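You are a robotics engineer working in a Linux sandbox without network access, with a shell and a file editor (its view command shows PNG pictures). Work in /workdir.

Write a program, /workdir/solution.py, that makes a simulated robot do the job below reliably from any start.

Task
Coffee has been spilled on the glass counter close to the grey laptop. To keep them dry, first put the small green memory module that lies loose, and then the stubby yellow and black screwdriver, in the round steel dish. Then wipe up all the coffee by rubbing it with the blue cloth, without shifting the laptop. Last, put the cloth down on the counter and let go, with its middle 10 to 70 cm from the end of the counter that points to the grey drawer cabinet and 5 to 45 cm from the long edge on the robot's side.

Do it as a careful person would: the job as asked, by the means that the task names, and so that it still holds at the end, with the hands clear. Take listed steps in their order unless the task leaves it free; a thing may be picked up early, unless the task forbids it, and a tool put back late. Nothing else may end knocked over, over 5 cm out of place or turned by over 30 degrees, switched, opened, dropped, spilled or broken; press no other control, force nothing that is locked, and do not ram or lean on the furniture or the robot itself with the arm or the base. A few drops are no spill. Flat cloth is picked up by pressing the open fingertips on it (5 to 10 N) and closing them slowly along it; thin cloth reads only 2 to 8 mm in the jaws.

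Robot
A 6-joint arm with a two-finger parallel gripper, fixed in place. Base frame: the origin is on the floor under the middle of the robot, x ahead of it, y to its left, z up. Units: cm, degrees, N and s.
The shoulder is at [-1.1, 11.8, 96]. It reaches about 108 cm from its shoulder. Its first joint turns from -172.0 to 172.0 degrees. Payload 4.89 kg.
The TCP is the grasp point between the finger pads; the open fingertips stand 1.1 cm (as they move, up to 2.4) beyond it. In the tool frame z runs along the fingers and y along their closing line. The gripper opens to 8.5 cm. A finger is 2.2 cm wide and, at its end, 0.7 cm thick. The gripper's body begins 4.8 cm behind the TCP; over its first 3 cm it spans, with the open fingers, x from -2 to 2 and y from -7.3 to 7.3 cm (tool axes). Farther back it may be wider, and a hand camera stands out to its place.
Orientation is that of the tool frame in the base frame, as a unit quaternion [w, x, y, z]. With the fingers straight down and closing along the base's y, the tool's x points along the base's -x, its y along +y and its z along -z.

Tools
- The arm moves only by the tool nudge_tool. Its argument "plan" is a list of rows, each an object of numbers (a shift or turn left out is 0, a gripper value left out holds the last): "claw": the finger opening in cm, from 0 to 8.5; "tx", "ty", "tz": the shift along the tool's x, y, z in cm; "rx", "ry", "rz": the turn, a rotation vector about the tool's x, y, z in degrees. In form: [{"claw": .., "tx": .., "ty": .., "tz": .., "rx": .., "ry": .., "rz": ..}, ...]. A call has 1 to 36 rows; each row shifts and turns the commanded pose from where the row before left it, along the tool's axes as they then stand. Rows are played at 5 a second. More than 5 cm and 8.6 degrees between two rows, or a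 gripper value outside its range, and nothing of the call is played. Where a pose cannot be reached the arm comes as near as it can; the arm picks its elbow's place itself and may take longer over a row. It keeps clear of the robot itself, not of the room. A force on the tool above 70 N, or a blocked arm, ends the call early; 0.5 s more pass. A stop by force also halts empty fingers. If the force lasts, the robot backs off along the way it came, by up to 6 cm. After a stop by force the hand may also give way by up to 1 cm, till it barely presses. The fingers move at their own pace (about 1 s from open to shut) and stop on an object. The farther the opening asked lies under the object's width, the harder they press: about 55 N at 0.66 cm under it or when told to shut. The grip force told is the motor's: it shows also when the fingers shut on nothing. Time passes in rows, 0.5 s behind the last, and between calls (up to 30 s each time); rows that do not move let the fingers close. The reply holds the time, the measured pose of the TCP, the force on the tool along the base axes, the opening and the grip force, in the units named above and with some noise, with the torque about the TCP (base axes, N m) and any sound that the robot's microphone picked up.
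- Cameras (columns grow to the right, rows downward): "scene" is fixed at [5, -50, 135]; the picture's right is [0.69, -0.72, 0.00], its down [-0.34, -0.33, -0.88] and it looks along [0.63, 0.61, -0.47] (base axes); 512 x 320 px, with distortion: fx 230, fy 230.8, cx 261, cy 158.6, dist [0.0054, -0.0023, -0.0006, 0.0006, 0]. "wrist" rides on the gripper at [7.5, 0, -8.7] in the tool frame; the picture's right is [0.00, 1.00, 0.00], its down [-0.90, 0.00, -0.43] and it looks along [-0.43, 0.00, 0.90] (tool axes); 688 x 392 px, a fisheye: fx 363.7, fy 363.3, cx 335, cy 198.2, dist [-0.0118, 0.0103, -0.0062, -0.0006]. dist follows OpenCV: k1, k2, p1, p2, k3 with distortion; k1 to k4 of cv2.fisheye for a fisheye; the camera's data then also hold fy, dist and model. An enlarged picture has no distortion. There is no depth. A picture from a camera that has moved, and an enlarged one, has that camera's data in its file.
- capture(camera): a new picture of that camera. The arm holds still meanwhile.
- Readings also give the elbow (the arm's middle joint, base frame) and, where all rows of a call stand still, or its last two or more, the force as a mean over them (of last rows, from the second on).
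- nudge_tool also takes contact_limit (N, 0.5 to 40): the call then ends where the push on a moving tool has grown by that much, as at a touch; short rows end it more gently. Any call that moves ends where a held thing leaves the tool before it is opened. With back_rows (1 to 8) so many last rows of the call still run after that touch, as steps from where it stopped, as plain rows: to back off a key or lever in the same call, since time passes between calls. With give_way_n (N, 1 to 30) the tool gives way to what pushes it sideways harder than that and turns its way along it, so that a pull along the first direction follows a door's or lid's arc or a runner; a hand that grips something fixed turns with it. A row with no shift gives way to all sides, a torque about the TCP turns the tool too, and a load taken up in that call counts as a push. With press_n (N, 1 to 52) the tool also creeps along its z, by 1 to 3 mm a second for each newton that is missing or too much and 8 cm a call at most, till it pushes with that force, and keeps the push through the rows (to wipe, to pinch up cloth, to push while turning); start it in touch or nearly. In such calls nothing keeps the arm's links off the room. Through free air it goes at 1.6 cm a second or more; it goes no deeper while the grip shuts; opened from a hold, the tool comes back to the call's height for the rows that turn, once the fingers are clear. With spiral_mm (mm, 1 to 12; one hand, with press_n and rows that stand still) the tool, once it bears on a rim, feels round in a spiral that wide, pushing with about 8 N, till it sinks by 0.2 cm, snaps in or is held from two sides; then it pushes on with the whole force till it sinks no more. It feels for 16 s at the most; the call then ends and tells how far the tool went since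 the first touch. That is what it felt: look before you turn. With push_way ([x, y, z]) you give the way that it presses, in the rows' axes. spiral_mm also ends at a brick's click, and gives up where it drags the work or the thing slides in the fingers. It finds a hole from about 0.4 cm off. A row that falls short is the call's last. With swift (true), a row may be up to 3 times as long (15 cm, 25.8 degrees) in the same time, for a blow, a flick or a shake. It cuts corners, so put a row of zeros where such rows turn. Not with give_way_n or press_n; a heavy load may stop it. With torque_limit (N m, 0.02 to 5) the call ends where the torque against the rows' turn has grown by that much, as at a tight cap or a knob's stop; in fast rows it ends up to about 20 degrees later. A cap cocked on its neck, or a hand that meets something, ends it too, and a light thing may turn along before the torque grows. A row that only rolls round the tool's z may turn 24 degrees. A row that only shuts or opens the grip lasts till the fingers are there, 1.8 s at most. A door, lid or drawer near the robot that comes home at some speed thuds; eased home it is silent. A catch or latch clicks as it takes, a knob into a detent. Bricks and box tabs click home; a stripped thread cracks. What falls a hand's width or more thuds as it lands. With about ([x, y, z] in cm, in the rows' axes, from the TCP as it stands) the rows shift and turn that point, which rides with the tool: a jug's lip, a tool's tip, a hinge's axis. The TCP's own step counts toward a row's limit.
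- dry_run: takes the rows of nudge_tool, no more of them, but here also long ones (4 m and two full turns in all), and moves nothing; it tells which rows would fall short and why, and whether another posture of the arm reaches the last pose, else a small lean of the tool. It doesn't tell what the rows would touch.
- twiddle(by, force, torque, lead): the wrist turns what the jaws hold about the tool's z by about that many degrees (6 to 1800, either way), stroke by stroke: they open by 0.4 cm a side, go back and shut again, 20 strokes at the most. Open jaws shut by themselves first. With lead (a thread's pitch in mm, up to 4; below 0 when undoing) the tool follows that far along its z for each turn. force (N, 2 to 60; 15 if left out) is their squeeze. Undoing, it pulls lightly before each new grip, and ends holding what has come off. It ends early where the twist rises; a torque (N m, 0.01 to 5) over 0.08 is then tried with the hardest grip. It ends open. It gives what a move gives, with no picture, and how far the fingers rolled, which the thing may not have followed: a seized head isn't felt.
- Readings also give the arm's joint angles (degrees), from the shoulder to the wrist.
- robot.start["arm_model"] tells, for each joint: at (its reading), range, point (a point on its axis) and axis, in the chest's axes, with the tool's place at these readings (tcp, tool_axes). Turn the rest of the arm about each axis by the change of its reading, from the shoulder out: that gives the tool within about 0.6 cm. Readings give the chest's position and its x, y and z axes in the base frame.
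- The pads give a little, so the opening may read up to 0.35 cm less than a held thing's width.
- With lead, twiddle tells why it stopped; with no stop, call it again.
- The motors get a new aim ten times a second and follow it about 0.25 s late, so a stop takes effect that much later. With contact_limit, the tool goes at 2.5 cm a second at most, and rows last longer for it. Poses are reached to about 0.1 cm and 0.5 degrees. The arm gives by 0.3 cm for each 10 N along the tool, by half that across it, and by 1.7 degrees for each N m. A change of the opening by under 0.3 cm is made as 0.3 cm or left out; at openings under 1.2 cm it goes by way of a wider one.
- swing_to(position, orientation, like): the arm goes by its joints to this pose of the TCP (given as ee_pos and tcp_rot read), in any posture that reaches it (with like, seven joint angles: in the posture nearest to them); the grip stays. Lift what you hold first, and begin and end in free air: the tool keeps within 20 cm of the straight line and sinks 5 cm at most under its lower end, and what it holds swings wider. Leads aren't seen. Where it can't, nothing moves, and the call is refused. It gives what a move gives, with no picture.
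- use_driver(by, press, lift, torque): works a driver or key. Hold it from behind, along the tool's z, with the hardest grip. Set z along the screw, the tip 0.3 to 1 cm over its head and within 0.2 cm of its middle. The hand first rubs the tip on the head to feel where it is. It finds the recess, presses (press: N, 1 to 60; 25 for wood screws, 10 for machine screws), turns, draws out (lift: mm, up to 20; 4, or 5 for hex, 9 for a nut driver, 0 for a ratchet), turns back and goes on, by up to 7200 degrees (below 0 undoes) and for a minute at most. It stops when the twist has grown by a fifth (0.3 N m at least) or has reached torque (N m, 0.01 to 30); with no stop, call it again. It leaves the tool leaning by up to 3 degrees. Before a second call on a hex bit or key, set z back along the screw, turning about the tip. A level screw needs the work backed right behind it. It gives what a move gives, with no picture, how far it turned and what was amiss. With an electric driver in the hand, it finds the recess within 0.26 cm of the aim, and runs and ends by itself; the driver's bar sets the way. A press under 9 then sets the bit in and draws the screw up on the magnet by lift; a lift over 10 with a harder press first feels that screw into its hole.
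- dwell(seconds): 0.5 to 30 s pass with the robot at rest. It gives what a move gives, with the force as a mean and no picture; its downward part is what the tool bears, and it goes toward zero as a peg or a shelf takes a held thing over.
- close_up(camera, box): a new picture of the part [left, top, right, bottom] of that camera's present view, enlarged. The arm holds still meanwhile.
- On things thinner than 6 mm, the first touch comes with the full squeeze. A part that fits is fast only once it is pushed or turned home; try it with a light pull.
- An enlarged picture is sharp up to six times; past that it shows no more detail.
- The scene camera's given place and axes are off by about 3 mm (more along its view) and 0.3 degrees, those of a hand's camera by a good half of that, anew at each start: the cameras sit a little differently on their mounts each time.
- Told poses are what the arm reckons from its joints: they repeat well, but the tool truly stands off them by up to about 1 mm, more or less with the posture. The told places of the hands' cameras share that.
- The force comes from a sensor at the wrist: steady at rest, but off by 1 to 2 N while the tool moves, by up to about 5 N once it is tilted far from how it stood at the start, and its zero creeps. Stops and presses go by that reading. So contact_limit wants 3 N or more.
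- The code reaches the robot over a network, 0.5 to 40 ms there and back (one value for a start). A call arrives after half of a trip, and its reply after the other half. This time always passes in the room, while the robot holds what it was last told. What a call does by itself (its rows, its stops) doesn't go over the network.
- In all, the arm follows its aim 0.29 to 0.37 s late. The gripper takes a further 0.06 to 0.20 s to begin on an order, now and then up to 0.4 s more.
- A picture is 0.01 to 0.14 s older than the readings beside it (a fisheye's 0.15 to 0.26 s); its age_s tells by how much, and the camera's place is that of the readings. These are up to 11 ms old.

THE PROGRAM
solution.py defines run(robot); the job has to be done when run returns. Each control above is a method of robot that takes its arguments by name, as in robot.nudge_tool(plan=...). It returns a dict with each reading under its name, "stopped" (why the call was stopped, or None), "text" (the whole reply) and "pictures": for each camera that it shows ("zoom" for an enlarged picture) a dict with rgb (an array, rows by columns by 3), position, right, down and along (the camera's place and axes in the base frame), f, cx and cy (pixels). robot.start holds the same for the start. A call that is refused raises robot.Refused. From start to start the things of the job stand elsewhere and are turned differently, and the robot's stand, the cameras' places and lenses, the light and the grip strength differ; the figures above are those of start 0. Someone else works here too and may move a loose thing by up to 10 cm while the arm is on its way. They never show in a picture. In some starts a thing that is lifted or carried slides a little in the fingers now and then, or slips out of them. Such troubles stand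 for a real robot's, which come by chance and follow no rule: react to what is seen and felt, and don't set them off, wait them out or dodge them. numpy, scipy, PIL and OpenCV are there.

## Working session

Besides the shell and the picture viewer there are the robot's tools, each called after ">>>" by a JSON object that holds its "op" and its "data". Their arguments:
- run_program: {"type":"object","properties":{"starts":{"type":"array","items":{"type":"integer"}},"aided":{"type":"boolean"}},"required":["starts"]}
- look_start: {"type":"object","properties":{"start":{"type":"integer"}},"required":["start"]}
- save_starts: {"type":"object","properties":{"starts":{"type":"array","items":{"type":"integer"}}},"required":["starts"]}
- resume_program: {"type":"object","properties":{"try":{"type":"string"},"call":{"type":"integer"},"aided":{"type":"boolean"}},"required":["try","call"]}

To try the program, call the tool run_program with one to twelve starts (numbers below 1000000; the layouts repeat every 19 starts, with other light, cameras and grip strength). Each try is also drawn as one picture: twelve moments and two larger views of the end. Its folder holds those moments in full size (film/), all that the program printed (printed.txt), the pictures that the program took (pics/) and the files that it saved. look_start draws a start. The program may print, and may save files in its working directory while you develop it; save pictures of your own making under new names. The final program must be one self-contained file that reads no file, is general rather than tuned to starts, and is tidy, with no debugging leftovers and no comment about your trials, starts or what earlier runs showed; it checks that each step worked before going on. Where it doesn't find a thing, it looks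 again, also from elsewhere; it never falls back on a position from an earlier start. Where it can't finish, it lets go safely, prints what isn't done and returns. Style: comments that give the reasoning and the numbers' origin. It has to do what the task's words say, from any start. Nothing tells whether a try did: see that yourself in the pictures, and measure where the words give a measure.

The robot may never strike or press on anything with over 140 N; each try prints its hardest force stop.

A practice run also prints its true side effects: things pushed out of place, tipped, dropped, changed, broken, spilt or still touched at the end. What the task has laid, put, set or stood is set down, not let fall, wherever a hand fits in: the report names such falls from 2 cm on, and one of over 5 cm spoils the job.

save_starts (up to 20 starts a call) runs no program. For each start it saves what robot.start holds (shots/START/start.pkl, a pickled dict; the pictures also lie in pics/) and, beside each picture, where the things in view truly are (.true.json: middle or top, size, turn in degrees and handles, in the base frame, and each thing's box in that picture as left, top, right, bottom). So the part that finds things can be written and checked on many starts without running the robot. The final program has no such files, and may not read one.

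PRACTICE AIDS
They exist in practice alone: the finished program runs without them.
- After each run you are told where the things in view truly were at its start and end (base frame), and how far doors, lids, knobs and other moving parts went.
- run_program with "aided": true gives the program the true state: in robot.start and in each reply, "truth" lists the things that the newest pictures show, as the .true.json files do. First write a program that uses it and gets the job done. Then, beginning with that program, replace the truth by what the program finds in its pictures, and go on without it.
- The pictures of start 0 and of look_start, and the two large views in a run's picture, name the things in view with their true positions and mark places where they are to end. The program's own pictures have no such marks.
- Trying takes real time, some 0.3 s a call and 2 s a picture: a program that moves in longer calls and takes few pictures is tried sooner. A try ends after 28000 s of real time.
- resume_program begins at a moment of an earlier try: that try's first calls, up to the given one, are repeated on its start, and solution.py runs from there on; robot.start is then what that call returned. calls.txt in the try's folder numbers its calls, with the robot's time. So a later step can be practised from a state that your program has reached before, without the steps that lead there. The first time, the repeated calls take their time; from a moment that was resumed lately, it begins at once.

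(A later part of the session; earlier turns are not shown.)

View /workdir/tmp/m.png

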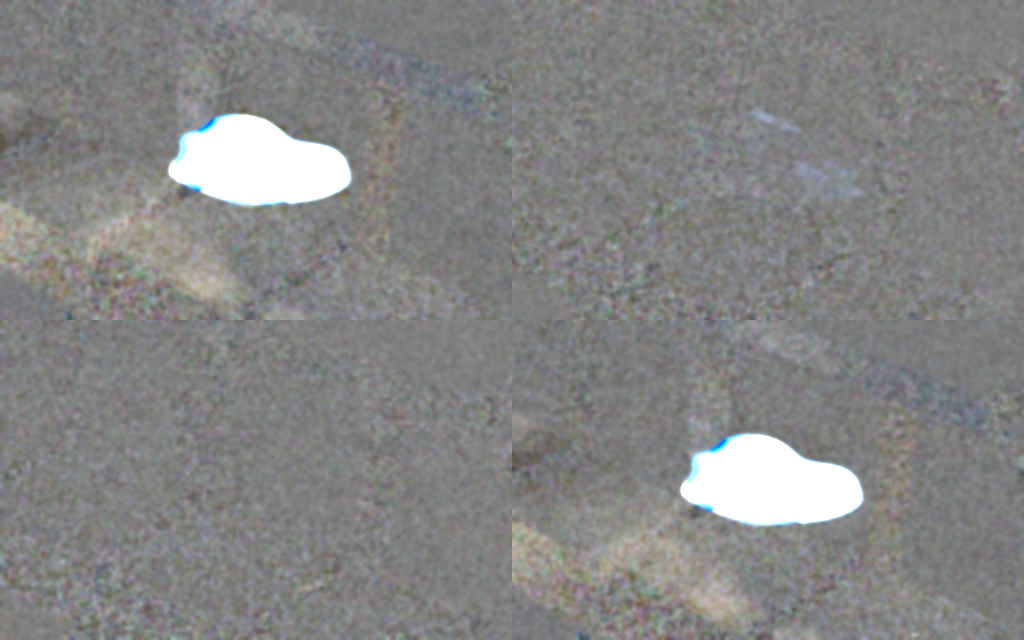

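>>> {"op": "run_program", "data": {"starts": [0,1,2,3,4,5,6,7,8,9], "aided": true}}

```text
start 0: the program ran to its end; ended at 21 s after 19 calls; force stops 0; side effects: none; picture: runs/007_start0/film.png
truly, at the start (base frame, cm): eight gigabyte memory module middle [61.7, 27.6, 80.2], turned -23.0 degrees; steel parts dish middle [95.8, -12.3, 82.1], turned -141.0 degrees; stubby screwdriver middle [59.0, -5.2, 81.6], turned 77.0 degrees; cleaning cloth middle [74.2, 43.8, 80.1], its own corners [[62.4, 54.5, 80.1], [63.4, 32.7, 80.2], [85.4, 33.6, 80.1], [84.4, 55.3, 80.2]], 100% lying open; left counter top top [75.0, 46.0, 80.0], turned -90.0 degrees; kitchen scale tare button middle [55.8, 61.9, 81.9], slid to -0.0 (shut 0.0, open 0.2)
truly, at the end (base frame, cm): eight gigabyte memory module middle [61.7, 27.6, 80.2], turned -23.0 degrees; steel parts dish middle [95.8, -12.3, 82.1], turned -141.0 degrees; stubby screwdriver middle [59.0, -5.2, 81.6], turned 77.0 degrees; cleaning cloth middle [74.2, 43.8, 80.1], its own corners [[62.4, 54.5, 80.1], [63.4, 32.7, 80.2], [85.4, 33.6, 80.1], [84.4, 55.3, 80.2]], 100% lying open; left counter top top [75.0, 46.0, 80.0], turned -90.0 degrees; rear left corner screw middle [70.0, -14.9, 82.2], turned -82.0 degrees; adapter box middle [83.9, -5.2, 65.5], turned -87.0 degrees; adapter box middle [83.3, -17.6, 65.5], turned -89.0 degrees; adapter box middle [84.8, -29.5, 65.5], turned -92.0 degrees; adapter box middle [84.9, 6.8, 65.5], turned -93.0 degrees; base cover middle [60.3, -32.3, 82.7], turned -85.0 degrees; laptop lid middle [60.3, -32.3, 80.5], turned to -0.0 degrees (shut 0.0, open 135.0); laptop middle [60.4, -32.3, 81.6], turned -85.0 degrees; drive case box middle [65.7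, -15.7, 62.5], turned -89.0 degrees; hub box middle [66.6, -2.2, 62.7], turned -95.0 degrees; adapter box middle [83.0, 19.0, 65.5], turned -88.0 degrees
truly, parts that move: kitchen scale tare button slides from 0 (shut) to 2 (open) mm: -0 at the start, -0 to -0 on the way, -0 at the end; spray bottle trigger turns from 0 (shut) to 20 (open) degrees: -0 at the start, -0 to -0 on the way, -0 at the end; laptop lid turns from 0 (shut) to 135 (open) degrees: -0 at the start, -0 to -0 on the way, -0 at the end

start 1: the program ran to its end; ended at 23 s after 19 calls; force stops 0; side effects: none; picture: runs/007_start1/film.png
truly, at the start (base frame, cm): eight gigabyte memory module middle [82.9, 24.2, 80.2], turned 6.0 degrees; steel parts dish middle [88.7, -23.6, 82.1], turned -157.0 degrees; stubby screwdriver middle [54.0, 27.9, 81.6], turned -132.0 degrees; cleaning cloth middle [69.2, 48.8, 80.1], its own corners [[57.4, 59.5, 80.1], [58.4, 37.7, 80.2], [80.4, 38.6, 80.1], [79.4, 60.3, 80.2]], 100% lying open; left counter top top [70.0, 51.0, 80.0], turned -90.0 degrees
truly, at the end (base frame, cm): eight gigabyte memory module middle [82.9, 24.2, 80.2], turned 6.0 degrees; steel parts dish middle [88.7, -23.6, 82.1], turned -157.0 degrees; stubby screwdriver middle [54.0, 27.9, 81.6], turned -132.0 degrees; cleaning cloth middle [69.2, 48.8, 80.1], its own corners [[57.4, 59.5, 80.1], [58.4, 37.7, 80.2], [80.4, 38.6, 80.1], [79.4, 60.3, 80.2]], 100% lying open; left counter top top [70.0, 51.0, 80.0], turned -90.0 degrees; rear middle screw middle [63.5, -21.7, 82.2], turned -69.0 degrees; rear left corner screw middle [65.0, -9.9, 82.2], turned -82.0 degrees; base cover middle [55.3, -27.3, 82.7], turned -85.0 degrees; adapter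 box middle [79.8, -24.5, 65.5], turned -92.0 degrees; adapter box middle [78.3, -12.6, 65.5], turned -89.0 degrees; disc tray middle [108.0, -45.6, 80.5], slid to 0.0 (shut 0.0, open 11.5); laptop lid middle [55.3, -27.3, 80.5], turned to -0.0 degrees (shut 0.0, open 135.0); laptop middle [55.4, -27.3, 81.6], turned -85.0 degrees; optical drive middle [110.6, -45.0, 80.5], turned -90.0 degrees; adapter box middle [75.0, -38.0, 64.0], turned -87.0 degrees; adapter box middle [78.9, -0.2, 65.5], turned -87.0 degrees
truly, parts that move: kitchen scale tare button slides from 0 (shut) to 2 (open) mm: -0 at the start, -0 to -0 on the way, -0 at the end; spray bottle trigger turns from 0 (shut) to 20 (open) degrees: -0 at the start, -0 to -0 on the way, -0 at the end; laptop lid turns from 0 (shut) to 135 (open) degrees: -0 at the start, -0 to -0 on the way, -0 at the end; disc tray slides from 0 (shut) to 115 (open) mm: 0 at the start, 0 to 0 on the way, 0 at the end

start 2: the program ran to its end; ended at 19 s after 19 calls; force stops 0; side effects: none; picture: runs/007_start2/film.png
truly, at the start (base frame, cm): eight gigabyte memory module middle [54.8, 29.8, 80.2], turned 124.0 degrees; steel parts dish middle [80.9, -25.0, 82.1], turned 176.0 degrees; stubby screwdriver middle [66.2, 27.8, 81.6], turned -70.0 degrees; cleaning cloth middle [64.2, 48.8, 80.1], its own corners [[52.4, 59.4, 80.1], [53.4, 37.7, 80.2], [75.4, 38.6, 80.1], [74.4, 60.3, 80.2]], 100% lying open; left counter top top [65.0, 51.0, 80.0], turned -90.0 degrees; service cover middle [42.7, -26.3, 82.7], turned -85.0 degrees; base cover middle [50.3, -27.3, 82.7], turned -85.0 degrees; laptop middle [50.4, -27.3, 81.6], turned -85.0 degrees; laptop lid middle [50.3, -27.3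, 80.5], turned to -0.0 degrees (shut 0.0, open 135.0); tester screwdriver middle [53.7, -51.9, 80.9], turned -177.0 degrees
truly, at the end (base frame, cm): eight gigabyte memory module middle [54.8, 29.8, 80.2], turned 124.0 degrees; steel parts dish middle [80.9, -25.0, 82.1], turned 176.0 degrees; stubby screwdriver middle [66.2, 27.8, 81.6], turned -70.0 degrees; cleaning cloth middle [64.2, 48.8, 80.1], its own corners [[52.4, 59.4, 80.1], [53.4, 37.7, 80.2], [75.4, 38.6, 80.1], [74.4, 60.3, 80.2]], 100% lying open; left counter top top [65.0, 51.0, 80.0], turned -90.0 degrees; laptop screw middle [69.7, -21.9, 80.2], turned -30.0 degrees; rear middle screw middle [58.5, -21.7, 82.2], turned -69.0 degrees; rear left corner screw middle [60.0, -10.0, 82.2], turned -82.0 degrees; base cover middle [50.3, -27.3, 82.7], turned -85.0 degrees; adapter box middle [74.8, -24.5, 65.5], turned -92.0 degrees; laptop lid middle [50.3, -27.3, 80.5], turned to -0.0 degrees (shut 0.0, open 135.0); laptop middle [50.4, -27.3, 81.6], turned -85.0 degrees; adapter box middle [73.3, -12.6, 65.5], turned -89.0 degrees; disc tray middle [103.0, -45.7, 80.5], slid to 0.0 (shut 0.0, open 11.5); adapter box middle [70.0, -38.0, 64.0], turned -87.0 degrees; optical drive middle [105.6, -45.0, 80.5], turned -90.0 degrees
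truly, parts that move: laptop lid turns from 0 (shut) to 135 (open) degrees: -0 at the start, -0 to -0 on the way, -0 at the end; spray bottle trigger turns from 0 (shut) to 20 (open) degrees: -0 at the start, -0 to -0 on the way, -0 at the end; kitchen scale tare button slides from 0 (shut) to 2 (open) mm: -0 at the start, -0 to -0 on the way, -0 at the end; disc tray slides from 0 (shut) to 115 (open) mm: 0 at the start, 0 to 0 on the way, 0 at the end

start 3: the program ran to its end; ended at 20 s after 19 calls; force stops 0; side effects: none; picture: runs/007_start3/film.png
truly, at the start (base frame, cm): eight gigabyte memory module middle [87.7, 12.9, 80.2], turned -46.0 degrees; steel parts dish middle [94.0, -12.9, 82.1], turned 116.0 degrees; stubby screwdriver middle [68.2, 17.5, 81.6], turned -69.0 degrees; cleaning cloth middle [74.2, 43.8, 80.1], its own corners [[62.4, 54.4, 80.1], [63.4, 32.7, 80.2], [85.4, 33.6, 80.1], [84.4, 55.3, 80.2]], 100% lying open; left counter top top [75.0, 46.0, 80.0], turned -90.0 degrees; service cover middle [52.7, -31.3, 82.7], turned -85.0 degrees; base cover middle [60.3, -32.3, 82.7], turned -85.0 degrees; laptop middle [60.4, -32.3, 81.6], turned -85.0 degrees; laptop lid middle [60.3, -32.3, 80.5], turned to -0.0 degrees (shut 0.0, open 135.0); tester screwdriver middle [63.7, -56.9, 80.9], turned -177.0 degrees
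truly, at the end (base frame, cm): eight gigabyte memory module middle [87.7, 12.9, 80.2], turned -46.0 degrees; steel parts dish middle [94.0, -12.9, 82.1], turned 116.0 degrees; stubby screwdriver middle [68.2, 17.5, 81.6], turned -69.0 degrees; cleaning cloth middle [74.2, 43.8, 80.1], its own corners [[62.4, 54.4, 80.1], [63.4, 32.7, 80.2], [85.4, 33.6, 80.1], [84.4, 55.3, 80.2]], 100% lying open; left counter top top [75.0, 46.0, 80.0], turned -90.0 degrees; rear left corner screw middle [70.0, -15.0, 82.2], turned -82.0 degrees; adapter box middle [83.3, -17.6, 65.5], turned -89.0 degrees; adapter box middle [83.9, -5.2, 65.5], turned -88.0 degrees; adapter box middle [84.8, -29.5, 65.5], turned -92.0 degrees; base cover middle [60.3, -32.3, 82.7], turned -85.0 degrees; adapter box middle [84.9, 6.8, 65.5], turned -93.0 degrees; laptop lid middle [60.3, -32.3, 80.5], turned to -0.0 degrees (shut 0.0, open 135.0); laptop middle [60.4, -32.3, 81.6], turned -85.0 degrees; drive case box middle [65.7, -15.7, 62.5], turned -89.0 degrees; hub box middle [66.6, -2.2, 62.7], turned -95.0 degrees; service cover middle [52.7, -31.3, 82.7], turned -85.0 degrees
truly, parts that move: laptop lid turns from 0 (shut) to 135 (open) degrees: -0 at the start, -0 to -0 on the way, -0 at the end; kitchen scale tare button slides from 0 (shut) to 2 (open) mm: -0 at the start, -0 to -0 on the way, -0 at the end

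start 4: the program ran to its end; ended at 22 s after 19 calls; force stops 0; side effects: none; picture: runs/007_start4/film.png
truly, at the start (base frame, cm): eight gigabyte memory module middle [60.5, 38.2, 80.2], turned -53.0 degrees; steel parts dish middle [81.2, -32.1, 82.1], turned -107.0 degrees; stubby screwdriver middle [44.5, 5.0, 81.6], turned -169.0 degrees; cleaning cloth middle [64.2, 53.8, 80.1], its own corners [[52.4, 64.4, 80.1], [53.4, 42.7, 80.2], [75.4, 43.6, 80.1], [74.4, 65.3, 80.2]], 100% lying open; left counter top top [65.0, 56.0, 80.0], turned -90.0 degrees; eject pin middle [44.8, 43.2, 80.0], turned -55.0 degrees
truly, at the end (base frame, cm): eight gigabyte memory module middle [60.5, 38.2, 80.2], turned -53.0 degrees; steel parts dish middle [81.2, -32.1, 82.1], turned -107.0 degrees; stubby screwdriver middle [44.5, 5.0, 81.6], turned -169.0 degrees; cleaning cloth middle [64.2, 53.8, 80.1], its own corners [[52.4, 64.4, 80.1], [53.4, 42.7, 80.2], [75.4, 43.6, 80.1], [74.4, 65.3, 80.2]], 100% lying open; left counter top top [65.0, 56.0, 80.0], turned -90.0 degrees; laptop screw middle [69.7, -16.9, 80.2], turned -30.0 degrees; eject key middle [97.6, -41.2, 80.3], slid to -0.0 (shut 0.0, open 0.1); rear middle screw middle [58.5, -16.7, 82.2], turned -69.0 degrees; disc tray middle [103.0, -40.7, 80.5], slid to 0.0 (shut 0.0, open 11.5); base cover middle [50.3, -22.3, 82.7], turned -85.0 degrees; optical drive middle [105.6, -40.0, 80.5], turned -90.0 degrees; adapter box middle [74.8, -19.5, 65.5], turned -92.0 degrees; laptop middle [50.4, -22.3, 81.6], turned -85.0 degrees; adapter box middle [70.0, -33.0, 64.0], turned -87.0 degrees; laptop lid middle [50.3, -22.3, 80.5], turned to -0.0 degrees (shut 0.0, open 135.0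); tester screwdriver middle [53.7, -46.9, 80.9], turned -177.0 degrees
truly, parts that move: spray bottle trigger turns from 0 (shut) to 20 (open) degrees: -0 at the start, -0 to -0 on the way, -0 at the end; kitchen scale tare button slides from 0 (shut) to 2 (open) mm: -0 at the start, -0 to -0 on the way, -0 at the end; laptop lid turns from 0 (shut) to 135 (open) degrees: -0 at the start, -0 to -0 on the way, -0 at the end; disc tray slides from 0 (shut) to 115 (open) mm: 0 at the start, 0 to 0 on the way, 0 at the end; eject key slides from 0 (shut) to 1 (open) mm: -0 at the start, -0 to -0 on the way, -0 at the end

start 5: the program ran to its end; ended at 22 s after 19 calls; force stops 0; side effects: none; picture: runs/007_start5/film.png
truly, at the start (base frame, cm): eight gigabyte memory module middle [65.3, 30.1, 80.2], turned 43.0 degrees; steel parts dish middle [87.3, -12.1, 82.1], turned -37.0 degrees; stubby screwdriver middle [52.9, 32.5, 81.6], turned -104.0 degrees; cleaning cloth middle [69.2, 53.8, 80.1], its own corners [[57.4, 64.4, 80.1], [58.4, 42.7, 80.2], [80.4, 43.6, 80.1], [79.4, 65.3, 80.2]], 100% lying open; left counter top top [70.0, 56.0, 80.0], turned -90.0 degrees
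truly, at the end (base frame, cm): eight gigabyte memory module middle [65.3, 30.1, 80.2], turned 43.0 degrees; steel parts dish middle [87.3, -12.1, 82.1], turned -37.0 degrees; stubby screwdriver middle [52.9, 32.5, 81.6], turned -104.0 degrees; cleaning cloth middle [69.2, 53.8, 80.1], its own corners [[57.4, 64.4, 80.1], [58.4, 42.7, 80.2], [80.4, 43.6, 80.1], [79.4, 65.3, 80.2]], 100% lying open; left counter top top [70.0, 56.0, 80.0], turned -90.0 degrees; laptop screw middle [74.7, -16.9, 80.2], turned -30.0 degrees; rear left corner screw middle [65.0, -5.0, 82.2], turned -82.0 degrees; rear middle screw middle [63.5, -16.7, 82.2], turned -69.0 degrees; base cover middle [55.3, -22.3, 82.7], turned -85.0 degrees; adapter box middle [78.3, -7.6, 65.5], turned -89.0 degrees; adapter box middle [79.8, -19.5, 65.5], turned -92.0 degrees; laptop lid middle [55.3, -22.3, 80.5], turned to -0.0 degrees (shut 0.0, open 135.0); laptop middle [55.4, -22.3, 81.6], turned -85.0 degrees; adapter box middle [78.9, 4.8, 65.5], turned -88.0 degrees; disc tray middle [108.0, -40.7, 80.5], slid to 0.0 (shut 0.0, open 11.5); adapter box middle [75.0, -33.0, 64.0], turned -87.0 degrees
truly, parts that move: kitchen scale tare button slides from 0 (shut) to 2 (open) mm: -0 at the start, -0 to -0 on the way, -0 at the end; laptop lid turns from 0 (shut) to 135 (open) degrees: -0 at the start, -0 to -0 on the way, -0 at the end; disc tray slides from 0 (shut) to 115 (open) mm: 0 at the start, 0 to 0 on the way, 0 at the end

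start 6: the program ran to its end; ended at 23 s after 19 calls; force stops 0; side effects: none; picture: runs/007_start6/film.png
truly, at the start (base frame, cm): eight gigabyte memory module middle [92.4, 14.5, 80.2], turned 36.0 degrees; steel parts dish middle [91.7, -36.3, 82.1], turned -63.0 degrees; stubby screwdriver middle [67.4, 21.8, 81.6], turned 77.0 degrees; cleaning cloth middle [69.2, 43.8, 80.1], its own corners [[57.4, 54.4, 80.1], [58.4, 32.7, 80.2], [80.4, 33.6, 80.1], [79.4, 55.3, 80.2]], 100% lying open; left counter top top [70.0, 46.0, 80.0], turned -90.0 degrees; eject pin middle [49.8, 33.2, 80.0], turned -55.0 degrees
truly, at the end (base frame, cm): eight gigabyte memory module middle [92.4, 14.5, 80.2], turned 36.0 degrees; steel parts dish middle [91.7, -36.3, 82.1], turned -63.0 degrees; stubby screwdriver middle [67.4, 21.8, 81.6], turned 77.0 degrees; cleaning cloth middle [69.2, 43.8, 80.1], its own corners [[57.4, 54.4, 80.1], [58.4, 32.7, 80.2], [80.4, 33.6, 80.1], [79.4, 55.3, 80.2]], 100% lying open; left counter top top [70.0, 46.0, 80.0], turned -90.0 degrees; rear middle screw middle [63.5, -26.7, 82.2], turned -69.0 degrees; base cover middle [55.3, -32.3, 82.7], turned -85.0 degrees; rear left corner screw middle [65.0, -15.0, 82.2], turned -82.0 degrees; eject key middle [102.6, -51.2, 80.3], slid to -0.0 (shut 0.0, open 0.1); adapter box middle [79.8, -29.5, 65.5], turned -92.0 degrees; laptop middle [55.4, -32.3, 81.6], turned -85.0 degrees; laptop lid middle [55.3, -32.3, 80.5], turned to -0.0 degrees (shut 0.0, open 135.0); disc tray middle [108.0, -50.7, 80.5], slid to 0.0 (shut 0.0, open 11.5); tray rail middle [109.7, -51.5, 80.6], slid to 0.0 (shut 0.0, open 6.0); optical drive middle [110.5, -50.0, 80.5],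 turned -90.0 degrees; adapter box middle [78.3, -17.6, 65.5], turned -89.0 degrees
truly, parts that move: spray bottle trigger turns from 0 (shut) to 20 (open) degrees: -0 at the start, -0 to -0 on the way, -0 at the end; kitchen scale tare button slides from 0 (shut) to 2 (open) mm: -0 at the start, -0 to -0 on the way, -0 at the end; laptop lid turns from 0 (shut) to 135 (open) degrees: -0 at the start, -0 to -0 on the way, -0 at the end; disc tray slides from 0 (shut) to 115 (open) mm: 0 at the start, 0 to 0 on the way, 0 at the end; eject key slides from 0 (shut) to 1 (open) mm: -0 at the start, -0 to -0 on the way, -0 at the end; tray rail slides from 0 (shut) to 60 (open) mm: 0 at the start, 0 to 0 on the way, 0 at the end

start 7: the program ran to its end; ended at 22 s after 19 calls; force stops 0; side effects: none; picture: runs/007_start7/film.png
truly, at the start (base frame, cm): eight gigabyte memory module middle [82.1, 14.0, 80.2], turned -97.0 degrees; steel parts dish middle [88.6, -38.5, 82.1], turned -43.0 degrees; stubby screwdriver middle [64.4, -0.2, 81.6], turned -51.0 degrees; cleaning cloth middle [69.2, 43.8, 80.1], its own corners [[57.4, 54.4, 80.1], [58.4, 32.7, 80.2], [80.4, 33.6, 80.1], [79.4, 55.3, 80.2]], 100% lying open; left counter top top [70.0, 46.0, 80.0], turned -90.0 degrees; service cover middle [47.7, -31.3, 82.7], turned -85.0 degrees; laptop middle [55.4, -32.3, 81.6], turned -85.0 degrees; base cover middle [55.3, -32.3, 82.7], turned -85.0 degrees; laptop lid middle [55.3, -32.3, 80.5], turned to -0.0 degrees (shut 0.0, open 135.0)
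truly, at the end (base frame, cm): eight gigabyte memory module middle [82.1, 14.0, 80.2], turned -97.0 degrees; steel parts dish middle [88.6, -38.5, 82.1], turned -43.0 degrees; stubby screwdriver middle [64.4, -0.2, 81.6], turned -51.0 degrees; cleaning cloth middle [69.2, 43.8, 80.1], its own corners [[57.4, 54.4, 80.1], [58.4, 32.7, 80.2], [80.4, 33.6, 80.1], [79.4, 55.3, 80.2]], 100% lying open; left counter top top [70.0, 46.0, 80.0], turned -90.0 degrees; rear middle screw middle [63.5, -26.7, 82.2], turned -69.0 degrees; base cover middle [55.3, -32.3, 82.7], turned -85.0 degrees; eject key middle [102.6, -51.2, 80.3], slid to -0.0 (shut 0.0, open 0.1); rear left corner screw middle [65.0, -15.0, 82.2], turned -82.0 degrees; laptop middle [55.4, -32.3, 81.6], turned -85.0 degrees; adapter box middle [79.8, -29.5, 65.5], turned -92.0 degrees; laptop lid middle [55.3, -32.3, 80.5], turned to -0.0 degrees (shut 0.0, open 135.0); disc tray middle [108.0, -50.7, 80.5], slid to 0.0 (shut 0.0, open 11.5); adapter box middle [75.0, -43.0, 64.0], turned -87.0 degrees; tray rail middle [109.7, -51.5, 80.6], slid to 0.0 (shut 0.0, open 6.0); optical drive middle [110.5, -50.0, 80.5], turned -90.0 degrees
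truly, parts that move: laptop lid turns from 0 (shut) to 135 (open) degrees: -0 at the start, -0 to -0 on the way, -0 at the end; kitchen scale tare button slides from 0 (shut) to 2 (open) mm: -0 at the start, -0 to -0 on the way, -0 at the end; disc tray slides from 0 (shut) to 115 (open) mm: 0 at the start, 0 to 0 on the way, 0 at the end; eject key slides from 0 (shut) to 1 (open) mm: -0 at the start, -0 to -0 on the way, -0 at the end; tray rail slides from 0 (shut) to 60 (open) mm: 0 at the start, 0 to 0 on the way, 0 at the end

start 8: the program ran to its end; ended at 24 s after 19 calls; force stops 0; side effects: none; picture: runs/007_start8/film.png
truly, at the start (base frame, cm): eight gigabyte memory module middle [91.8, 32.0, 80.2], turned 77.0 degrees; steel parts dish middle [90.4, -35.1, 82.1], turned 82.0 degrees; stubby screwdriver middle [51.9, 18.1, 81.6], turned 164.0 degrees; cleaning cloth middle [69.2, 48.8, 80.1], its own corners [[57.4, 59.5, 80.1], [58.4, 37.7, 80.2], [80.4, 38.6, 80.1], [79.4, 60.3, 80.2]], 100% lying open; left counter top top [70.0, 51.0, 80.0], turned -90.0 degrees
truly, at the end (base frame, cm): steel parts dish middle [90.4, -35.1, 82.1], turned 82.0 degrees; stubby screwdriver middle [51.9, 18.1, 81.6], turned 164.0 degrees; cleaning cloth middle [69.2, 48.8, 80.1], its own corners [[57.4, 59.5, 80.1], [58.4, 37.7, 80.2], [80.4, 38.6, 80.1], [79.4, 60.3, 80.2]], 100% lying open; rear middle screw middle [63.5, -21.7, 82.2], turned -69.0 degrees; eject key middle [102.6, -46.2, 80.3], slid to -0.0 (shut 0.0, open 0.1); base cover middle [55.3, -27.3, 82.7], turned -85.0 degrees; disc tray middle [108.0, -45.6, 80.5], slid to 0.0 (shut 0.0, open 11.5); adapter box middle [79.8, -24.5, 65.5], turned -92.0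 degrees; tray rail middle [109.7, -46.5, 80.6], slid to 0.0 (shut 0.0, open 6.0); optical drive middle [110.6, -45.0, 80.5], turned -90.0 degrees; laptop middle [55.4, -27.3, 81.6], turned -85.0 degrees; laptop lid middle [55.3, -27.3, 80.5], turned to -0.0 degrees (shut 0.0, open 135.0); adapter box middle [75.0, -38.0, 64.0], turned -87.0 degrees; tester screwdriver middle [58.8, -51.9, 80.9], turned -177.0 degrees; adapter box middle [78.3, -12.6, 65.5], turned -89.0 degrees; service cover middle [47.7, -26.3, 82.7], turned -85.0 degrees
truly, parts that move: spray bottle trigger turns from 0 (shut) to 20 (open) degrees: -0 at the start, -0 to -0 on the way, -0 at the end; kitchen scale tare button slides from 0 (shut) to 2 (open) mm: -0 at the start, -0 to -0 on the way, -0 at the end; laptop lid turns from 0 (shut) to 135 (open) degrees: -0 at the start, -0 to -0 on the way, -0 at the end; disc tray slides from 0 (shut) to 115 (open) mm: 0 at the start, 0 to 0 on the way, 0 at the end; eject key slides from 0 (shut) to 1 (open) mm: -0 at the start, -0 to -0 on the way, -0 at the end; tray rail slides from 0 (shut) to 60 (open) mm: 0 at the start, 0 to 0 on the way, 0 at the end

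start 9: the program ran to its end; ended at 20 s after 19 calls; force stops 0; side effects: none; picture: runs/007_start9/film.png
truly, at the start (base frame, cm): eight gigabyte memory module middle [66.0, 11.5, 80.2], turned -169.0 degrees; steel parts dish middle [80.5, -21.7, 82.1], turned -79.0 degrees; stubby screwdriver middle [52.3, 12.2, 81.6], turned 24.0 degrees; cleaning cloth middle [64.2, 43.8, 80.1], its own corners [[52.4, 54.4, 80.1], [53.4, 32.7, 80.2], [75.4, 33.6, 80.1], [74.4, 55.3, 80.2]], 100% lying open; left counter top top [65.0, 46.0, 80.0], turned -90.0 degrees
truly, at the end (base frame, cm): eight gigabyte memory module middle [66.0, 11.5, 80.2], turned -169.0 degrees; steel parts dish middle [80.5, -21.7, 82.1], turned -79.0 degrees; stubby screwdriver middle [52.3, 12.2, 81.6], turned 24.0 degrees; cleaning cloth middle [64.2, 43.8, 80.1], its own corners [[52.4, 54.4, 80.1], [53.4, 32.7, 80.2], [75.4, 33.6, 80.1], [74.4, 55.3, 80.2]], 100% lying open; laptop screw middle [69.7, -26.9, 80.2], turned -30.0 degrees; rear left corner screw middle [60.0, -15.0, 82.2], turned -82.0 degrees; rear middle screw middle [58.5, -26.7, 82.2], turned -69.0 degrees; base cover middle [50.3, -32.3, 82.7], turned -85.0 degrees; adapter box middle [73.3, -17.6, 65.5], turned -89.0 degrees; adapter box middle [74.8, -29.5, 65.5], turned -92.0 degrees; laptop lid middle [50.3, -32.3, 80.5], turned to -0.0 degrees (shut 0.0, open 135.0); laptop middle [50.4, -32.3, 81.6], turned -85.0 degrees; adapter box middle [73.9, -5.2, 65.5], turned -88.0 degrees; service cover middle [42.7, -31.3, 82.7], turned -85.0 degrees; adapter box middle [70.0, -43.0, 64.0], turned -87.0 degrees; drive case box middle [55.7, -15.7, 62.5], turned -89.0 degrees
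truly, parts that move: kitchen scale tare button slides from 0 (shut) to 2 (open) mm: -0 at the start, -0 to -0 on the way, -0 at the end; spray bottle trigger turns from 0 (shut) to 20 (open) degrees: -0 at the start, -0 to -0 on the way, -0 at the end; laptop lid turns from 0 (shut) to 135 (open) degrees: -0 at the start, -0 to -0 on the way, -0 at the end; eject key slides from 0 (shut) to 1 (open) mm: -0 at the start, -0 to -0 on the way, -0 at the end
```

>>> {"op": "run_program", "data": {"starts": [10,11,12,13,14,15,16,17,18], "aided": true}}

```text
start 10: the program ran to its end; ended at 22 s after 19 calls; force stops 0; side effects: none; picture: runs/008_start10/film.png
truly, at the start (base frame, cm): eight gigabyte memory module middle [81.6, 19.2, 80.2], turned 35.0 degrees; steel parts dish middle [91.9, -13.7, 82.1], turned 18.0 degrees; stubby screwdriver middle [49.5, 4.2, 81.6], turned 41.0 degrees; cleaning cloth middle [69.2, 48.8, 80.1], its own corners [[57.4, 59.5, 80.1], [58.4, 37.7, 80.2], [80.4, 38.6, 80.1], [79.4, 60.3, 80.2]], 100% lying open; left counter top top [70.0, 51.0, 80.0], turned -90.0 degrees
truly, at the end (base frame, cm): eight gigabyte memory module middle [81.6, 19.2, 80.2], turned 35.0 degrees; steel parts dish middle [91.9, -13.7, 82.1], turned 18.0 degrees; stubby screwdriver middle [49.5, 4.2, 81.6], turned 41.0 degrees; cleaning cloth middle [69.2, 48.8, 80.1], its own corners [[57.4, 59.5, 80.1], [58.4, 37.7, 80.2], [80.4, 38.6, 80.1], [79.4, 60.3, 80.2]], 100% lying open; left counter top top [70.0, 51.0, 80.0], turned -90.0 degrees; laptop screw middle [74.7, -21.9, 80.2], turned -30.0 degrees; rear left corner screw middle [65.0, -9.9, 82.2], turned -82.0 degrees; rear middle screw middle [63.5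, -21.7, 82.2], turned -69.0 degrees; adapter box middle [78.3, -12.6, 65.5], turned -89.0 degrees; adapter box middle [79.8, -24.5, 65.5], turned -92.0 degrees; adapter box middle [78.9, -0.2, 65.5], turned -87.0 degrees; base cover middle [55.3, -27.3, 82.7], turned -85.0 degrees; disc tray middle [108.0, -45.6, 80.5], slid to 0.0 (shut 0.0, open 11.5); laptop lid middle [55.3, -27.3, 80.5], turned to -0.0 degrees (shut 0.0, open 135.0); laptop middle [55.4, -27.3, 81.6], turned -85.0 degrees; optical drive middle [110.6, -45.0, 80.5], turned -90.0 degrees
truly, parts that move: spray bottle trigger turns from 0 (shut) to 20 (open) degrees: -0 at the start, -0 to -0 on the way, -0 at the end; kitchen scale tare button slides from 0 (shut) to 2 (open) mm: -0 at the start, -0 to -0 on the way, -0 at the end; laptop lid turns from 0 (shut) to 135 (open) degrees: -0 at the start, -0 to -0 on the way, -0 at the end; disc tray slides from 0 (shut) to 115 (open) mm: 0 at the start, 0 to 0 on the way, 0 at the end

start 11: the program ran to its end; ended at 23 s after 19 calls; force stops 0; side effects: none; picture: runs/008_start11/film.png
truly, at the start (base frame, cm): eight gigabyte memory module middle [94.4, 37.3, 80.2], turned -158.0 degrees; steel parts dish middle [93.5, -29.6, 82.1], turned -103.0 degrees; stubby screwdriver middle [61.5, 2.3, 81.6], turned 103.0 degrees; cleaning cloth middle [74.2, 53.8, 80.1], its own corners [[62.4, 64.4, 80.1], [63.4, 42.7, 80.2], [85.4, 43.6, 80.1], [84.4, 65.3, 80.2]], 100% lying open; left counter top top [75.0, 56.0, 80.0], turned -90.0 degrees
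truly, at the end (base frame, cm): eight gigabyte memory module middle [94.4, 37.3, 80.2], turned -158.0 degrees; steel parts dish middle [93.5, -29.6, 82.1], turned -103.0 degrees; stubby screwdriver middle [61.5, 2.3, 81.6], turned 103.0 degrees; cleaning cloth middle [74.2, 53.8, 80.1], its own corners [[62.4, 64.4, 80.1], [63.4, 42.7, 80.2], [85.4, 43.6, 80.1], [84.4, 65.3, 80.2]], 100% lying open; left counter top top [75.0, 56.0, 80.0], turned -90.0 degrees; rear middle screw middle [68.5, -16.7, 82.2], turned -69.0 degrees; base cover middle [60.3, -22.3, 82.7], turned -85.0 degrees; eject key middle [107.6, -41.2, 80.3], slid to -0.0 (shut 0.0, open 0.1); laptop middle [60.4, -22.3, 81.6], turned -85.0 degrees; laptop lid middle [60.3, -22.3, 80.5], turned to -0.0 degrees (shut 0.0, open 135.0); rear left corner screw middle [70.0, -5.0, 82.2], turned -82.0 degrees; adapter box middle [84.8, -19.5, 65.5], turned -92.0 degrees; disc tray middle [113.0, -40.7, 80.5], slid to 0.0 (shut 0.0, open 11.5); adapter box middle [80.0, -33.0, 64.0], turned -87.0 degrees; tray rail middle [114.7, -41.5, 80.6], slid to 0.0 (shut 0.0, open 6.0); optical drive middle [115.6, -40.0, 80.5], turned -90.0 degrees
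truly, parts that move: kitchen scale tare button slides from 0 (shut) to 2 (open) mm: -0 at the start, -0 to -0 on the way, -0 at the end; laptop lid turns from 0 (shut) to 135 (open) degrees: -0 at the start, -0 to -0 on the way, -0 at the end; spray bottle trigger turns from 0 (shut) to 20 (open) degrees: -0 at the start, -0 to -0 on the way, -0 at the end; disc tray slides from 0 (shut) to 115 (open) mm: 0 at the start, 0 to 0 on the way, 0 at the end; eject key slides from 0 (shut) to 1 (open) mm: -0 at the start, -0 to -0 on the way, -0 at the end; tray rail slides from 0 (shut) to 60 (open) mm: 0 at the start, 0 to 0 on the way, 0 at the end

start 12: the program ran to its end; ended at 20 s after 19 calls; force stops 0; side effects: none; picture: runs/008_start12/film.png
truly, at the start (base frame, cm): eight gigabyte memory module middle [80.7, 11.8, 80.2], turned -86.0 degrees; steel parts dish middle [95.0, -12.6, 82.1], turned -131.0 degrees; stubby screwdriver middle [58.1, 13.4, 81.6], turned 177.0 degrees; cleaning cloth middle [74.2, 43.8, 80.1], its own corners [[62.4, 54.5, 80.1], [63.4, 32.7, 80.2], [85.4, 33.6, 80.1], [84.4, 55.3, 80.2]], 100% lying open; left counter top top [75.0, 46.0, 80.0], turned -90.0 degrees; service cover middle [52.7, -31.3, 82.7], turned -85.0 degrees; base cover middle [60.3, -32.3, 82.7], turned -85.0 degrees
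truly, at the end (base frame, cm): eight gigabyte memory module middle [80.7, 11.8, 80.2], turned -86.0 degrees; steel parts dish middle [95.0, -12.6, 82.1], turned -131.0 degrees; stubby screwdriver middle [58.1, 13.4, 81.6], turned 177.0 degrees; cleaning cloth middle [74.2, 43.8, 80.1], its own corners [[62.4, 54.5, 80.1], [63.4, 32.7, 80.2], [85.4, 33.6, 80.1], [84.4, 55.3, 80.2]], 100% lying open; left counter top top [75.0, 46.0, 80.0], turned -90.0 degrees; rear left corner screw middle [70.0, -14.9, 82.2], turned -82.0 degrees; adapter box middle [83.3, -17.6, 65.5], turned -89.0 degrees; adapter box middle [83.9, -5.2, 65.5], turned -87.0 degrees; adapter box middle [84.8, -29.5, 65.5], turned -92.0 degrees; base cover middle [60.3, -32.3, 82.7], turned -85.0 degrees; adapter box middle [84.9, 6.8, 65.5], turned -93.0 degrees; laptop lid middle [60.3, -32.3, 80.5], turned to -0.0 degrees (shut 0.0, open 135.0); laptop middle [60.4, -32.3, 81.6], turned -85.0 degrees; drive case box middle [65.7, -15.7, 62.5], turned -89.0 degrees; hub box middle [66.6, -2.2, 62.7], turned -95.0 degrees; adapter box middle [83.0, 19.0, 65.5], turned -88.0 degrees
truly, parts that move: laptop lid turns from 0 (shut) to 135 (open) degrees: -0 at the start, -0 to -0 on the way, -0 at the end; kitchen scale tare button slides from 0 (shut) to 2 (open) mm: -0 at the start, -0 to -0 on the way, -0 at the end; spray bottle trigger turns from 0 (shut) to 20 (open) degrees: -0 at the start, -0 to -0 on the way, -0 at the end

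start 13: the program ran to its end; ended at 21 s after 19 calls; force stops 0; side effects: none; picture: runs/008_start13/film.png
truly, at the start (base frame, cm): eight gigabyte memory module middle [63.9, 29.7, 80.2], turned -147.0 degrees; steel parts dish middle [89.1, -7.1, 82.1], turned 95.0 degrees; stubby screwdriver middle [54.5, 2.8, 81.6], turned -53.0 degrees; cleaning cloth middle [74.2, 48.8, 80.1], its own corners [[62.4, 59.5, 80.1], [63.4, 37.7, 80.2], [85.4, 38.6, 80.1], [84.4, 60.3, 80.2]], 100% lying open; left counter top top [75.0, 51.0, 80.0], turned -90.0 degrees
truly, at the end (base frame, cm): eight gigabyte memory module middle [63.9, 29.7, 80.2], turned -147.0 degrees; steel parts dish middle [89.1, -7.1, 82.1], turned 95.0 degrees; stubby screwdriver middle [54.5, 2.8, 81.6], turned -53.0 degrees; cleaning cloth middle [74.2, 48.8, 80.1], its own corners [[62.4, 59.5, 80.1], [63.4, 37.7, 80.2], [85.4, 38.6, 80.1], [84.4, 60.3, 80.2]], 100% lying open; left counter top top [75.0, 51.0, 80.0], turned -90.0 degrees; rear left corner screw middle [70.0, -9.9, 82.2], turned -82.0 degrees; adapter box middle [83.3, -12.6, 65.5], turned -89.0 degrees; adapter box middle [83.9, -0.2, 65.5], turned -87.0 degrees; laptop screw middle [58.1, -7.2, 80.3], turned -55.0 degrees; base cover middle [60.3, -27.3, 82.7], turned -85.0 degrees; adapter box middle [84.8, -24.5, 65.5], turned -92.0 degrees; adapter box middle [84.9, 11.8, 65.5], turned -93.0 degrees; laptop lid middle [60.3, -27.3, 80.5], turned to -0.0 degrees (shut 0.0, open 135.0); laptop middle [60.4, -27.3, 81.6], turned -85.0 degrees; drive case box middle [65.7, -10.7, 62.5], turned -89.0 degrees; hub box middle [66.6, 2.8, 62.7], turned -95.0 degrees
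truly, parts that move: kitchen scale tare button slides from 0 (shut) to 2 (open) mm: -0 at the start, -0 to -0 on the way, -0 at the end; spray bottle trigger turns from 0 (shut) to 20 (open) degrees: -0 at the start, -0 to -0 on the way, -0 at the end; laptop lid turns from 0 (shut) to 135 (open) degrees: -0 at the start, -0 to -0 on the way, -0 at the end

start 14: the program ran to its end; ended at 21 s after 19 calls; force stops 0; side effects: none; picture: runs/008_start14/film.png
truly, at the start (base frame, cm): eight gigabyte memory module middle [51.8, 22.5, 80.2], turned -43.0 degrees; steel parts dish middle [91.7, -20.1, 82.1], turned 75.0 degrees; stubby screwdriver middle [61.6, 29.0, 81.6], turned -111.0 degrees; cleaning cloth middle [69.2, 48.8, 80.1], its own corners [[57.4, 59.4, 80.1], [58.4, 37.7, 80.2], [80.4, 38.6, 80.1], [79.4, 60.3, 80.2]], 100% lying open; left counter top top [70.0, 51.0, 80.0], turned -90.0 degrees; kitchen scale tare button middle [50.8, 66.9, 81.9], slid to -0.0 (shut 0.0, open 0.2)
truly, at the end (base frame, cm): eight gigabyte memory module middle [51.8, 22.5, 80.2], turned -43.0 degrees; steel parts dish middle [91.7, -20.1, 82.1], turned 75.0 degrees; stubby screwdriver middle [61.6, 29.0, 81.6], turned -111.0 degrees; cleaning cloth middle [69.2, 48.8, 80.1], its own corners [[57.4, 59.4, 80.1], [58.4, 37.7, 80.2], [80.4, 38.6, 80.1], [79.4, 60.3, 80.2]], 100% lying open; laptop screw middle [74.7, -21.9, 80.2], turned -30.0 degrees; rear middle screw middle [63.5, -21.7, 82.2], turned -69.0 degrees; rear left corner screw middle [65.0, -10.0, 82.2], turned -82.0 degrees; adapter box middle [79.8, -24.5, 65.5], turned -92.0 degrees; adapter box middle [78.3, -12.6, 65.5], turned -89.0 degrees; base cover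 middle [55.3, -27.3, 82.7], turned -85.0 degrees; disc tray middle [108.0, -45.7, 80.5], slid to 0.0 (shut 0.0, open 11.5); optical drive middle [110.6, -45.0, 80.5], turned -90.0 degrees; adapter box middle [78.9, -0.2, 65.5], turned -88.0 degrees; laptop lid middle [55.3, -27.3, 80.5], turned to -0.0 degrees (shut 0.0, open 135.0); laptop middle [55.4, -27.3, 81.6], turned -85.0 degrees; adapter box middle [75.0, -38.0, 64.0], turned -87.0 degrees
truly, parts that move: kitchen scale tare button slides from 0 (shut) to 2 (open) mm: -0 at the start, -0 to -0 on the way, -0 at the end; laptop lid turns from 0 (shut) to 135 (open) degrees: -0 at the start, -0 to -0 on the way, -0 at the end; disc tray slides from 0 (shut) to 115 (open) mm: 0 at the start, 0 to 0 on the way, 0 at the end

start 15: the program ran to its end; ended at 22 s after 19 calls; force stops 0; side effects: none; picture: runs/008_start15/film.png
truly, at the start (base frame, cm): eight gigabyte memory module middle [87.4, 14.1, 80.2], turned -65.0 degrees; steel parts dish middle [87.7, -43.5, 82.1], turned 161.0 degrees; stubby screwdriver middle [52.2, -2.5, 81.6], turned -102.0 degrees; cleaning cloth middle [69.2, 43.8, 80.1], its own corners [[57.4, 54.5, 80.1], [58.4, 32.7, 80.2], [80.4, 33.6, 80.1], [79.4, 55.3, 80.2]], 100% lying open; left counter top top [70.0, 46.0, 80.0], turned -90.0 degrees
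truly, at the end (base frame, cm): eight gigabyte memory module middle [87.4, 14.1, 80.2], turned -65.0 degrees; steel parts dish middle [87.7, -43.5, 82.1], turned 161.0 degrees; stubby screwdriver middle [52.2, -2.5, 81.6], turned -102.0 degrees; cleaning cloth middle [69.2, 43.8, 80.1], its own corners [[57.4, 54.5, 80.1], [58.4, 32.7, 80.2], [80.4, 33.6, 80.1], [79.4, 55.3, 80.2]], 100% lying open; left counter top top [70.0, 46.0, 80.0], turned -90.0 degrees; rear middle screw middle [63.5, -26.7, 82.2], turned -69.0 degrees; base cover middle [55.3, -32.3, 82.7], turned -85.0 degrees; eject key middle [102.6, -51.2, 80.3], slid to -0.0 (shut 0.0, open 0.1); laptop middle [55.4, -32.3, 81.6], turned -85.0 degrees; laptop lid middle [55.3, -32.3, 80.5], turned to -0.0 degrees (shut 0.0, open 135.0); rear left corner screw middle [65.0, -14.9, 82.2], turned -82.0 degrees; adapter box middle [79.8, -29.5, 65.5], turned -92.0 degrees; disc tray middle [108.0, -50.6, 80.5], slid to 0.0 (shut 0.0, open 11.5); adapter box middle [75.0, -43.0, 64.0], turned -87.0 degrees; tester screwdriver middle [58.8, -56.9, 80.9], turned -177.0 degrees; tray rail middle [109.7, -51.5, 80.6], slid to 0.0 (shut 0.0, open 6.0)
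truly, parts that move: spray bottle trigger turns from 0 (shut) to 20 (open) degrees: -0 at the start, -0 to -0 on the way, -0 at the end; kitchen scale tare button slides from 0 (shut) to 2 (open) mm: -0 at the start, -0 to -0 on the way, -0 at the end; laptop lid turns from 0 (shut) to 135 (open) degrees: -0 at the start, -0 to -0 on the way, -0 at the end; disc tray slides from 0 (shut) to 115 (open) mm: 0 at the start, 0 to 0 on the way, 0 at the end; eject key slides from 0 (shut) to 1 (open) mm: -0 at the start, -0 to -0 on the way, -0 at the end; tray rail slides from 0 (shut) to 60 (open) mm: 0 at the start, 0 to 0 on the way, 0 at the end

start 16: the program ran to its end; ended at 20 s after 19 calls; force stops 0; side effects: none; picture: runs/008_start16/film.png
truly, at the start (base frame, cm): eight gigabyte memory module middle [86.1, 39.6, 80.2], turned 147.0 degrees; steel parts dish middle [80.4, -7.3, 82.1], turned -180.0 degrees; stubby screwdriver middle [63.8, 17.9, 81.6], turned 110.0 degrees; cleaning cloth middle [69.2, 48.8, 80.1], its own corners [[57.4, 59.5, 80.1], [58.4, 37.7, 80.2], [80.4, 38.6, 80.1], [79.4, 60.3, 80.2]], 100% lying open; left counter top top [70.0, 51.0, 80.0], turned -90.0 degrees; service cover middle [47.7, -26.3, 82.7], turned -85.0 degrees; base cover middle [55.3, -27.3, 82.7], turned -85.0 degrees; laptop middle [55.4, -27.3, 81.6], turned -85.0 degrees; laptop lid middle [55.3, -27.3, 80.5], turned to -0.0 degrees (shut 0.0, open 135.0)
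truly, at the end (base frame, cm): eight gigabyte memory module middle [86.1, 39.6, 80.2], turned 147.0 degrees; steel parts dish middle [80.4, -7.3, 82.1], turned -180.0 degrees; stubby screwdriver middle [63.8, 17.9, 81.6], turned 110.0 degrees; cleaning cloth middle [69.2, 48.8, 80.1], its own corners [[57.4, 59.5, 80.1], [58.4, 37.7, 80.2], [80.4, 38.6, 80.1], [79.4, 60.3, 80.2]], 100% lying open; left counter top top [70.0, 51.0, 80.0], turned -90.0 degrees; rear left corner screw middle [65.0, -9.9, 82.2], turned -82.0 degrees; laptop screw middle [53.1, -7.2, 80.3], turned -55.0 degrees; base cover middle [55.3, -27.3, 82.7], turned -85.0 degrees; adapter box middle [78.3, -12.6, 65.5], turned -89.0 degrees; adapter box middle [78.9, -0.2, 65.5], turned -87.0 degrees; laptop lid middle [55.3, -27.3, 80.5], turned to -0.0 degrees (shut 0.0, open 135.0); laptop middle [55.4, -27.3, 81.6], turned -85.0 degrees; service cover screw middle [51.7, -25.6, 82.2], turned -47.0 degrees; adapter box middle [79.8, -24.5, 65.5], turned -92.0 degrees; adapter box middle [79.9, 11.8, 65.5], turned -93.0 degrees; drive case box middle [60.7, -10.7, 62.5], turned -89.0 degrees
truly, parts that move: laptop lid turns from 0 (shut) to 135 (open) degrees: -0 at the start, -0 to -0 on the way, -0 at the end; spray bottle trigger turns from 0 (shut) to 20 (open) degrees: -0 at the start, -0 to -0 on the way, -0 at the end; kitchen scale tare button slides from 0 (shut) to 2 (open) mm: -0 at the start, -0 to -0 on the way, -0 at the end

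start 17: the program ran to its end; ended at 20 s after 19 calls; force stops 0; side effects: none; picture: runs/008_start17/film.png
truly, at the start (base frame, cm): eight gigabyte memory module middle [62.5, 15.7, 80.2], turned 53.0 degrees; steel parts dish middle [95.5, -11.5, 82.1], turned 168.0 degrees; stubby screwdriver middle [78.3, -7.8, 81.6], turned -160.0 degrees; cleaning cloth middle [74.2, 43.8, 80.1], its own corners [[62.4, 54.4, 80.1], [63.4, 32.7, 80.2], [85.4, 33.6, 80.1], [84.4, 55.3, 80.2]], 100% lying open; left counter top top [75.0, 46.0, 80.0], turned -90.0 degrees; service cover middle [52.7, -31.3, 82.7], turned -85.0 degrees; laptop middle [60.4, -32.3, 81.6], turned -85.0 degrees; laptop lid middle [60.3, -32.3, 80.5], turned to -0.0 degrees (shut 0.0, open 135.0); base cover middle [60.3, -32.3, 82.7], turned -85.0 degrees
truly, at the end (base frame, cm): eight gigabyte memory module middle [62.5, 15.7, 80.2], turned 53.0 degrees; steel parts dish middle [95.5, -11.5, 82.1], turned 168.0 degrees; stubby screwdriver middle [78.3, -7.8, 81.6], turned -160.0 degrees; cleaning cloth middle [74.2, 43.8, 80.1], its own corners [[62.4, 54.4, 80.1], [63.4, 32.7, 80.2], [85.4, 33.6, 80.1], [84.4, 55.3, 80.2]], 100% lying open; left counter top top [75.0, 46.0, 80.0], turned -90.0 degrees; rear left corner screw middle [70.0, -15.0, 82.2], turned -82.0 degrees; adapter box middle [83.9, -5.2, 65.5], turned -88.0 degrees; adapter box middle [83.3, -17.6, 65.5], turned -89.0 degrees; adapter box middle [84.9, 6.8, 65.5], turned -93.0 degrees; adapter box middle [84.8, -29.5, 65.5], turned -92.0 degrees; base cover middle [60.3, -32.3, 82.7], turned -85.0 degrees; laptop lid middle [60.3, -32.3, 80.5], turned to -0.0 degrees (shut 0.0, open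 135.0); laptop middle [60.4, -32.3, 81.6], turned -85.0 degrees; hub box middle [66.6, -2.2, 62.7], turned -95.0 degrees; drive case box middle [65.7, -15.7, 62.5], turned -89.0 degrees; adapter box middle [83.0, 19.0, 65.5], turned -88.0 degrees
truly, parts that move: laptop lid turns from 0 (shut) to 135 (open) degrees: -0 at the start, -0 to -0 on the way, -0 at the end; kitchen scale tare button slides from 0 (shut) to 2 (open) mm: -0 at the start, -0 to -0 on the way, -0 at the end; spray bottle trigger turns from 0 (shut) to 20 (open) degrees: -0 at the start, -0 to -0 on the way, -0 at the end

start 18: the program ran to its end; ended at 20 s after 19 calls; force stops 0; side effects: none; picture: runs/008_start18/film.png
truly, at the start (base frame, cm): eight gigabyte memory module middle [61.6, 12.3, 80.2], turned -99.0 degrees; steel parts dish middle [86.8, -4.4, 82.1], turned 179.0 degrees; stubby screwdriver middle [47.1, 14.6, 81.6], turned -143.0 degrees; cleaning cloth middle [64.2, 43.8, 80.1], its own corners [[52.4, 54.5, 80.1], [53.4, 32.7, 80.2], [75.4, 33.6, 80.1], [74.4, 55.3, 80.2]], 100% lying open; left counter top top [65.0, 46.0, 80.0], turned -90.0 degrees
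truly, at the end (base frame, cm): eight gigabyte memory module middle [61.6, 12.3, 80.2], turned -99.0 degrees; steel parts dish middle [86.8, -4.4, 82.1], turned 179.0 degrees; stubby screwdriver middle [47.1, 14.6, 81.6], turned -143.0 degrees; cleaning cloth middle [64.2, 43.8, 80.1], its own corners [[52.4, 54.5, 80.1], [53.4, 32.7, 80.2], [75.4, 33.6, 80.1], [74.4, 55.3, 80.2]], 100% lying open; left counter top top [65.0, 46.0, 80.0], turned -90.0 degrees; rear left corner screw middle [60.0, -14.9, 82.2], turned -82.0 degrees; laptop screw middle [69.7, -26.9, 80.2], turned -30.0 degrees; adapter box middle [73.9, -5.2, 65.5], turned -87.0 degrees; adapter box middle [74.9, 6.8, 65.5], turned -93.0 degrees; adapter box middle [73.3, -17.6, 65.5], turned -89.0 degrees; adapter box middle [73.0, 19.0, 65.5], turned -88.0 degrees; adapter box middle [74.8, -29.5, 65.5], turned -92.0 degrees; hub box middle [56.6, -2.2, 62.7], turned -95.0 degrees; base cover middle [50.3, -32.3, 82.7], turned -85.0 degrees
truly, parts that move: laptop lid turns from 0 (shut) to 135 (open) degrees: -0 at the start, -0 to -0 on the way, -0 at the end; spray bottle trigger turns from 0 (shut) to 20 (open) degrees: -0 at the start, -0 to -0 on the way, -0 at the end; kitchen scale tare button slides from 0 (shut) to 2 (open) mm: -0 at the start, -0 to -0 on the way, -0 at the end
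```

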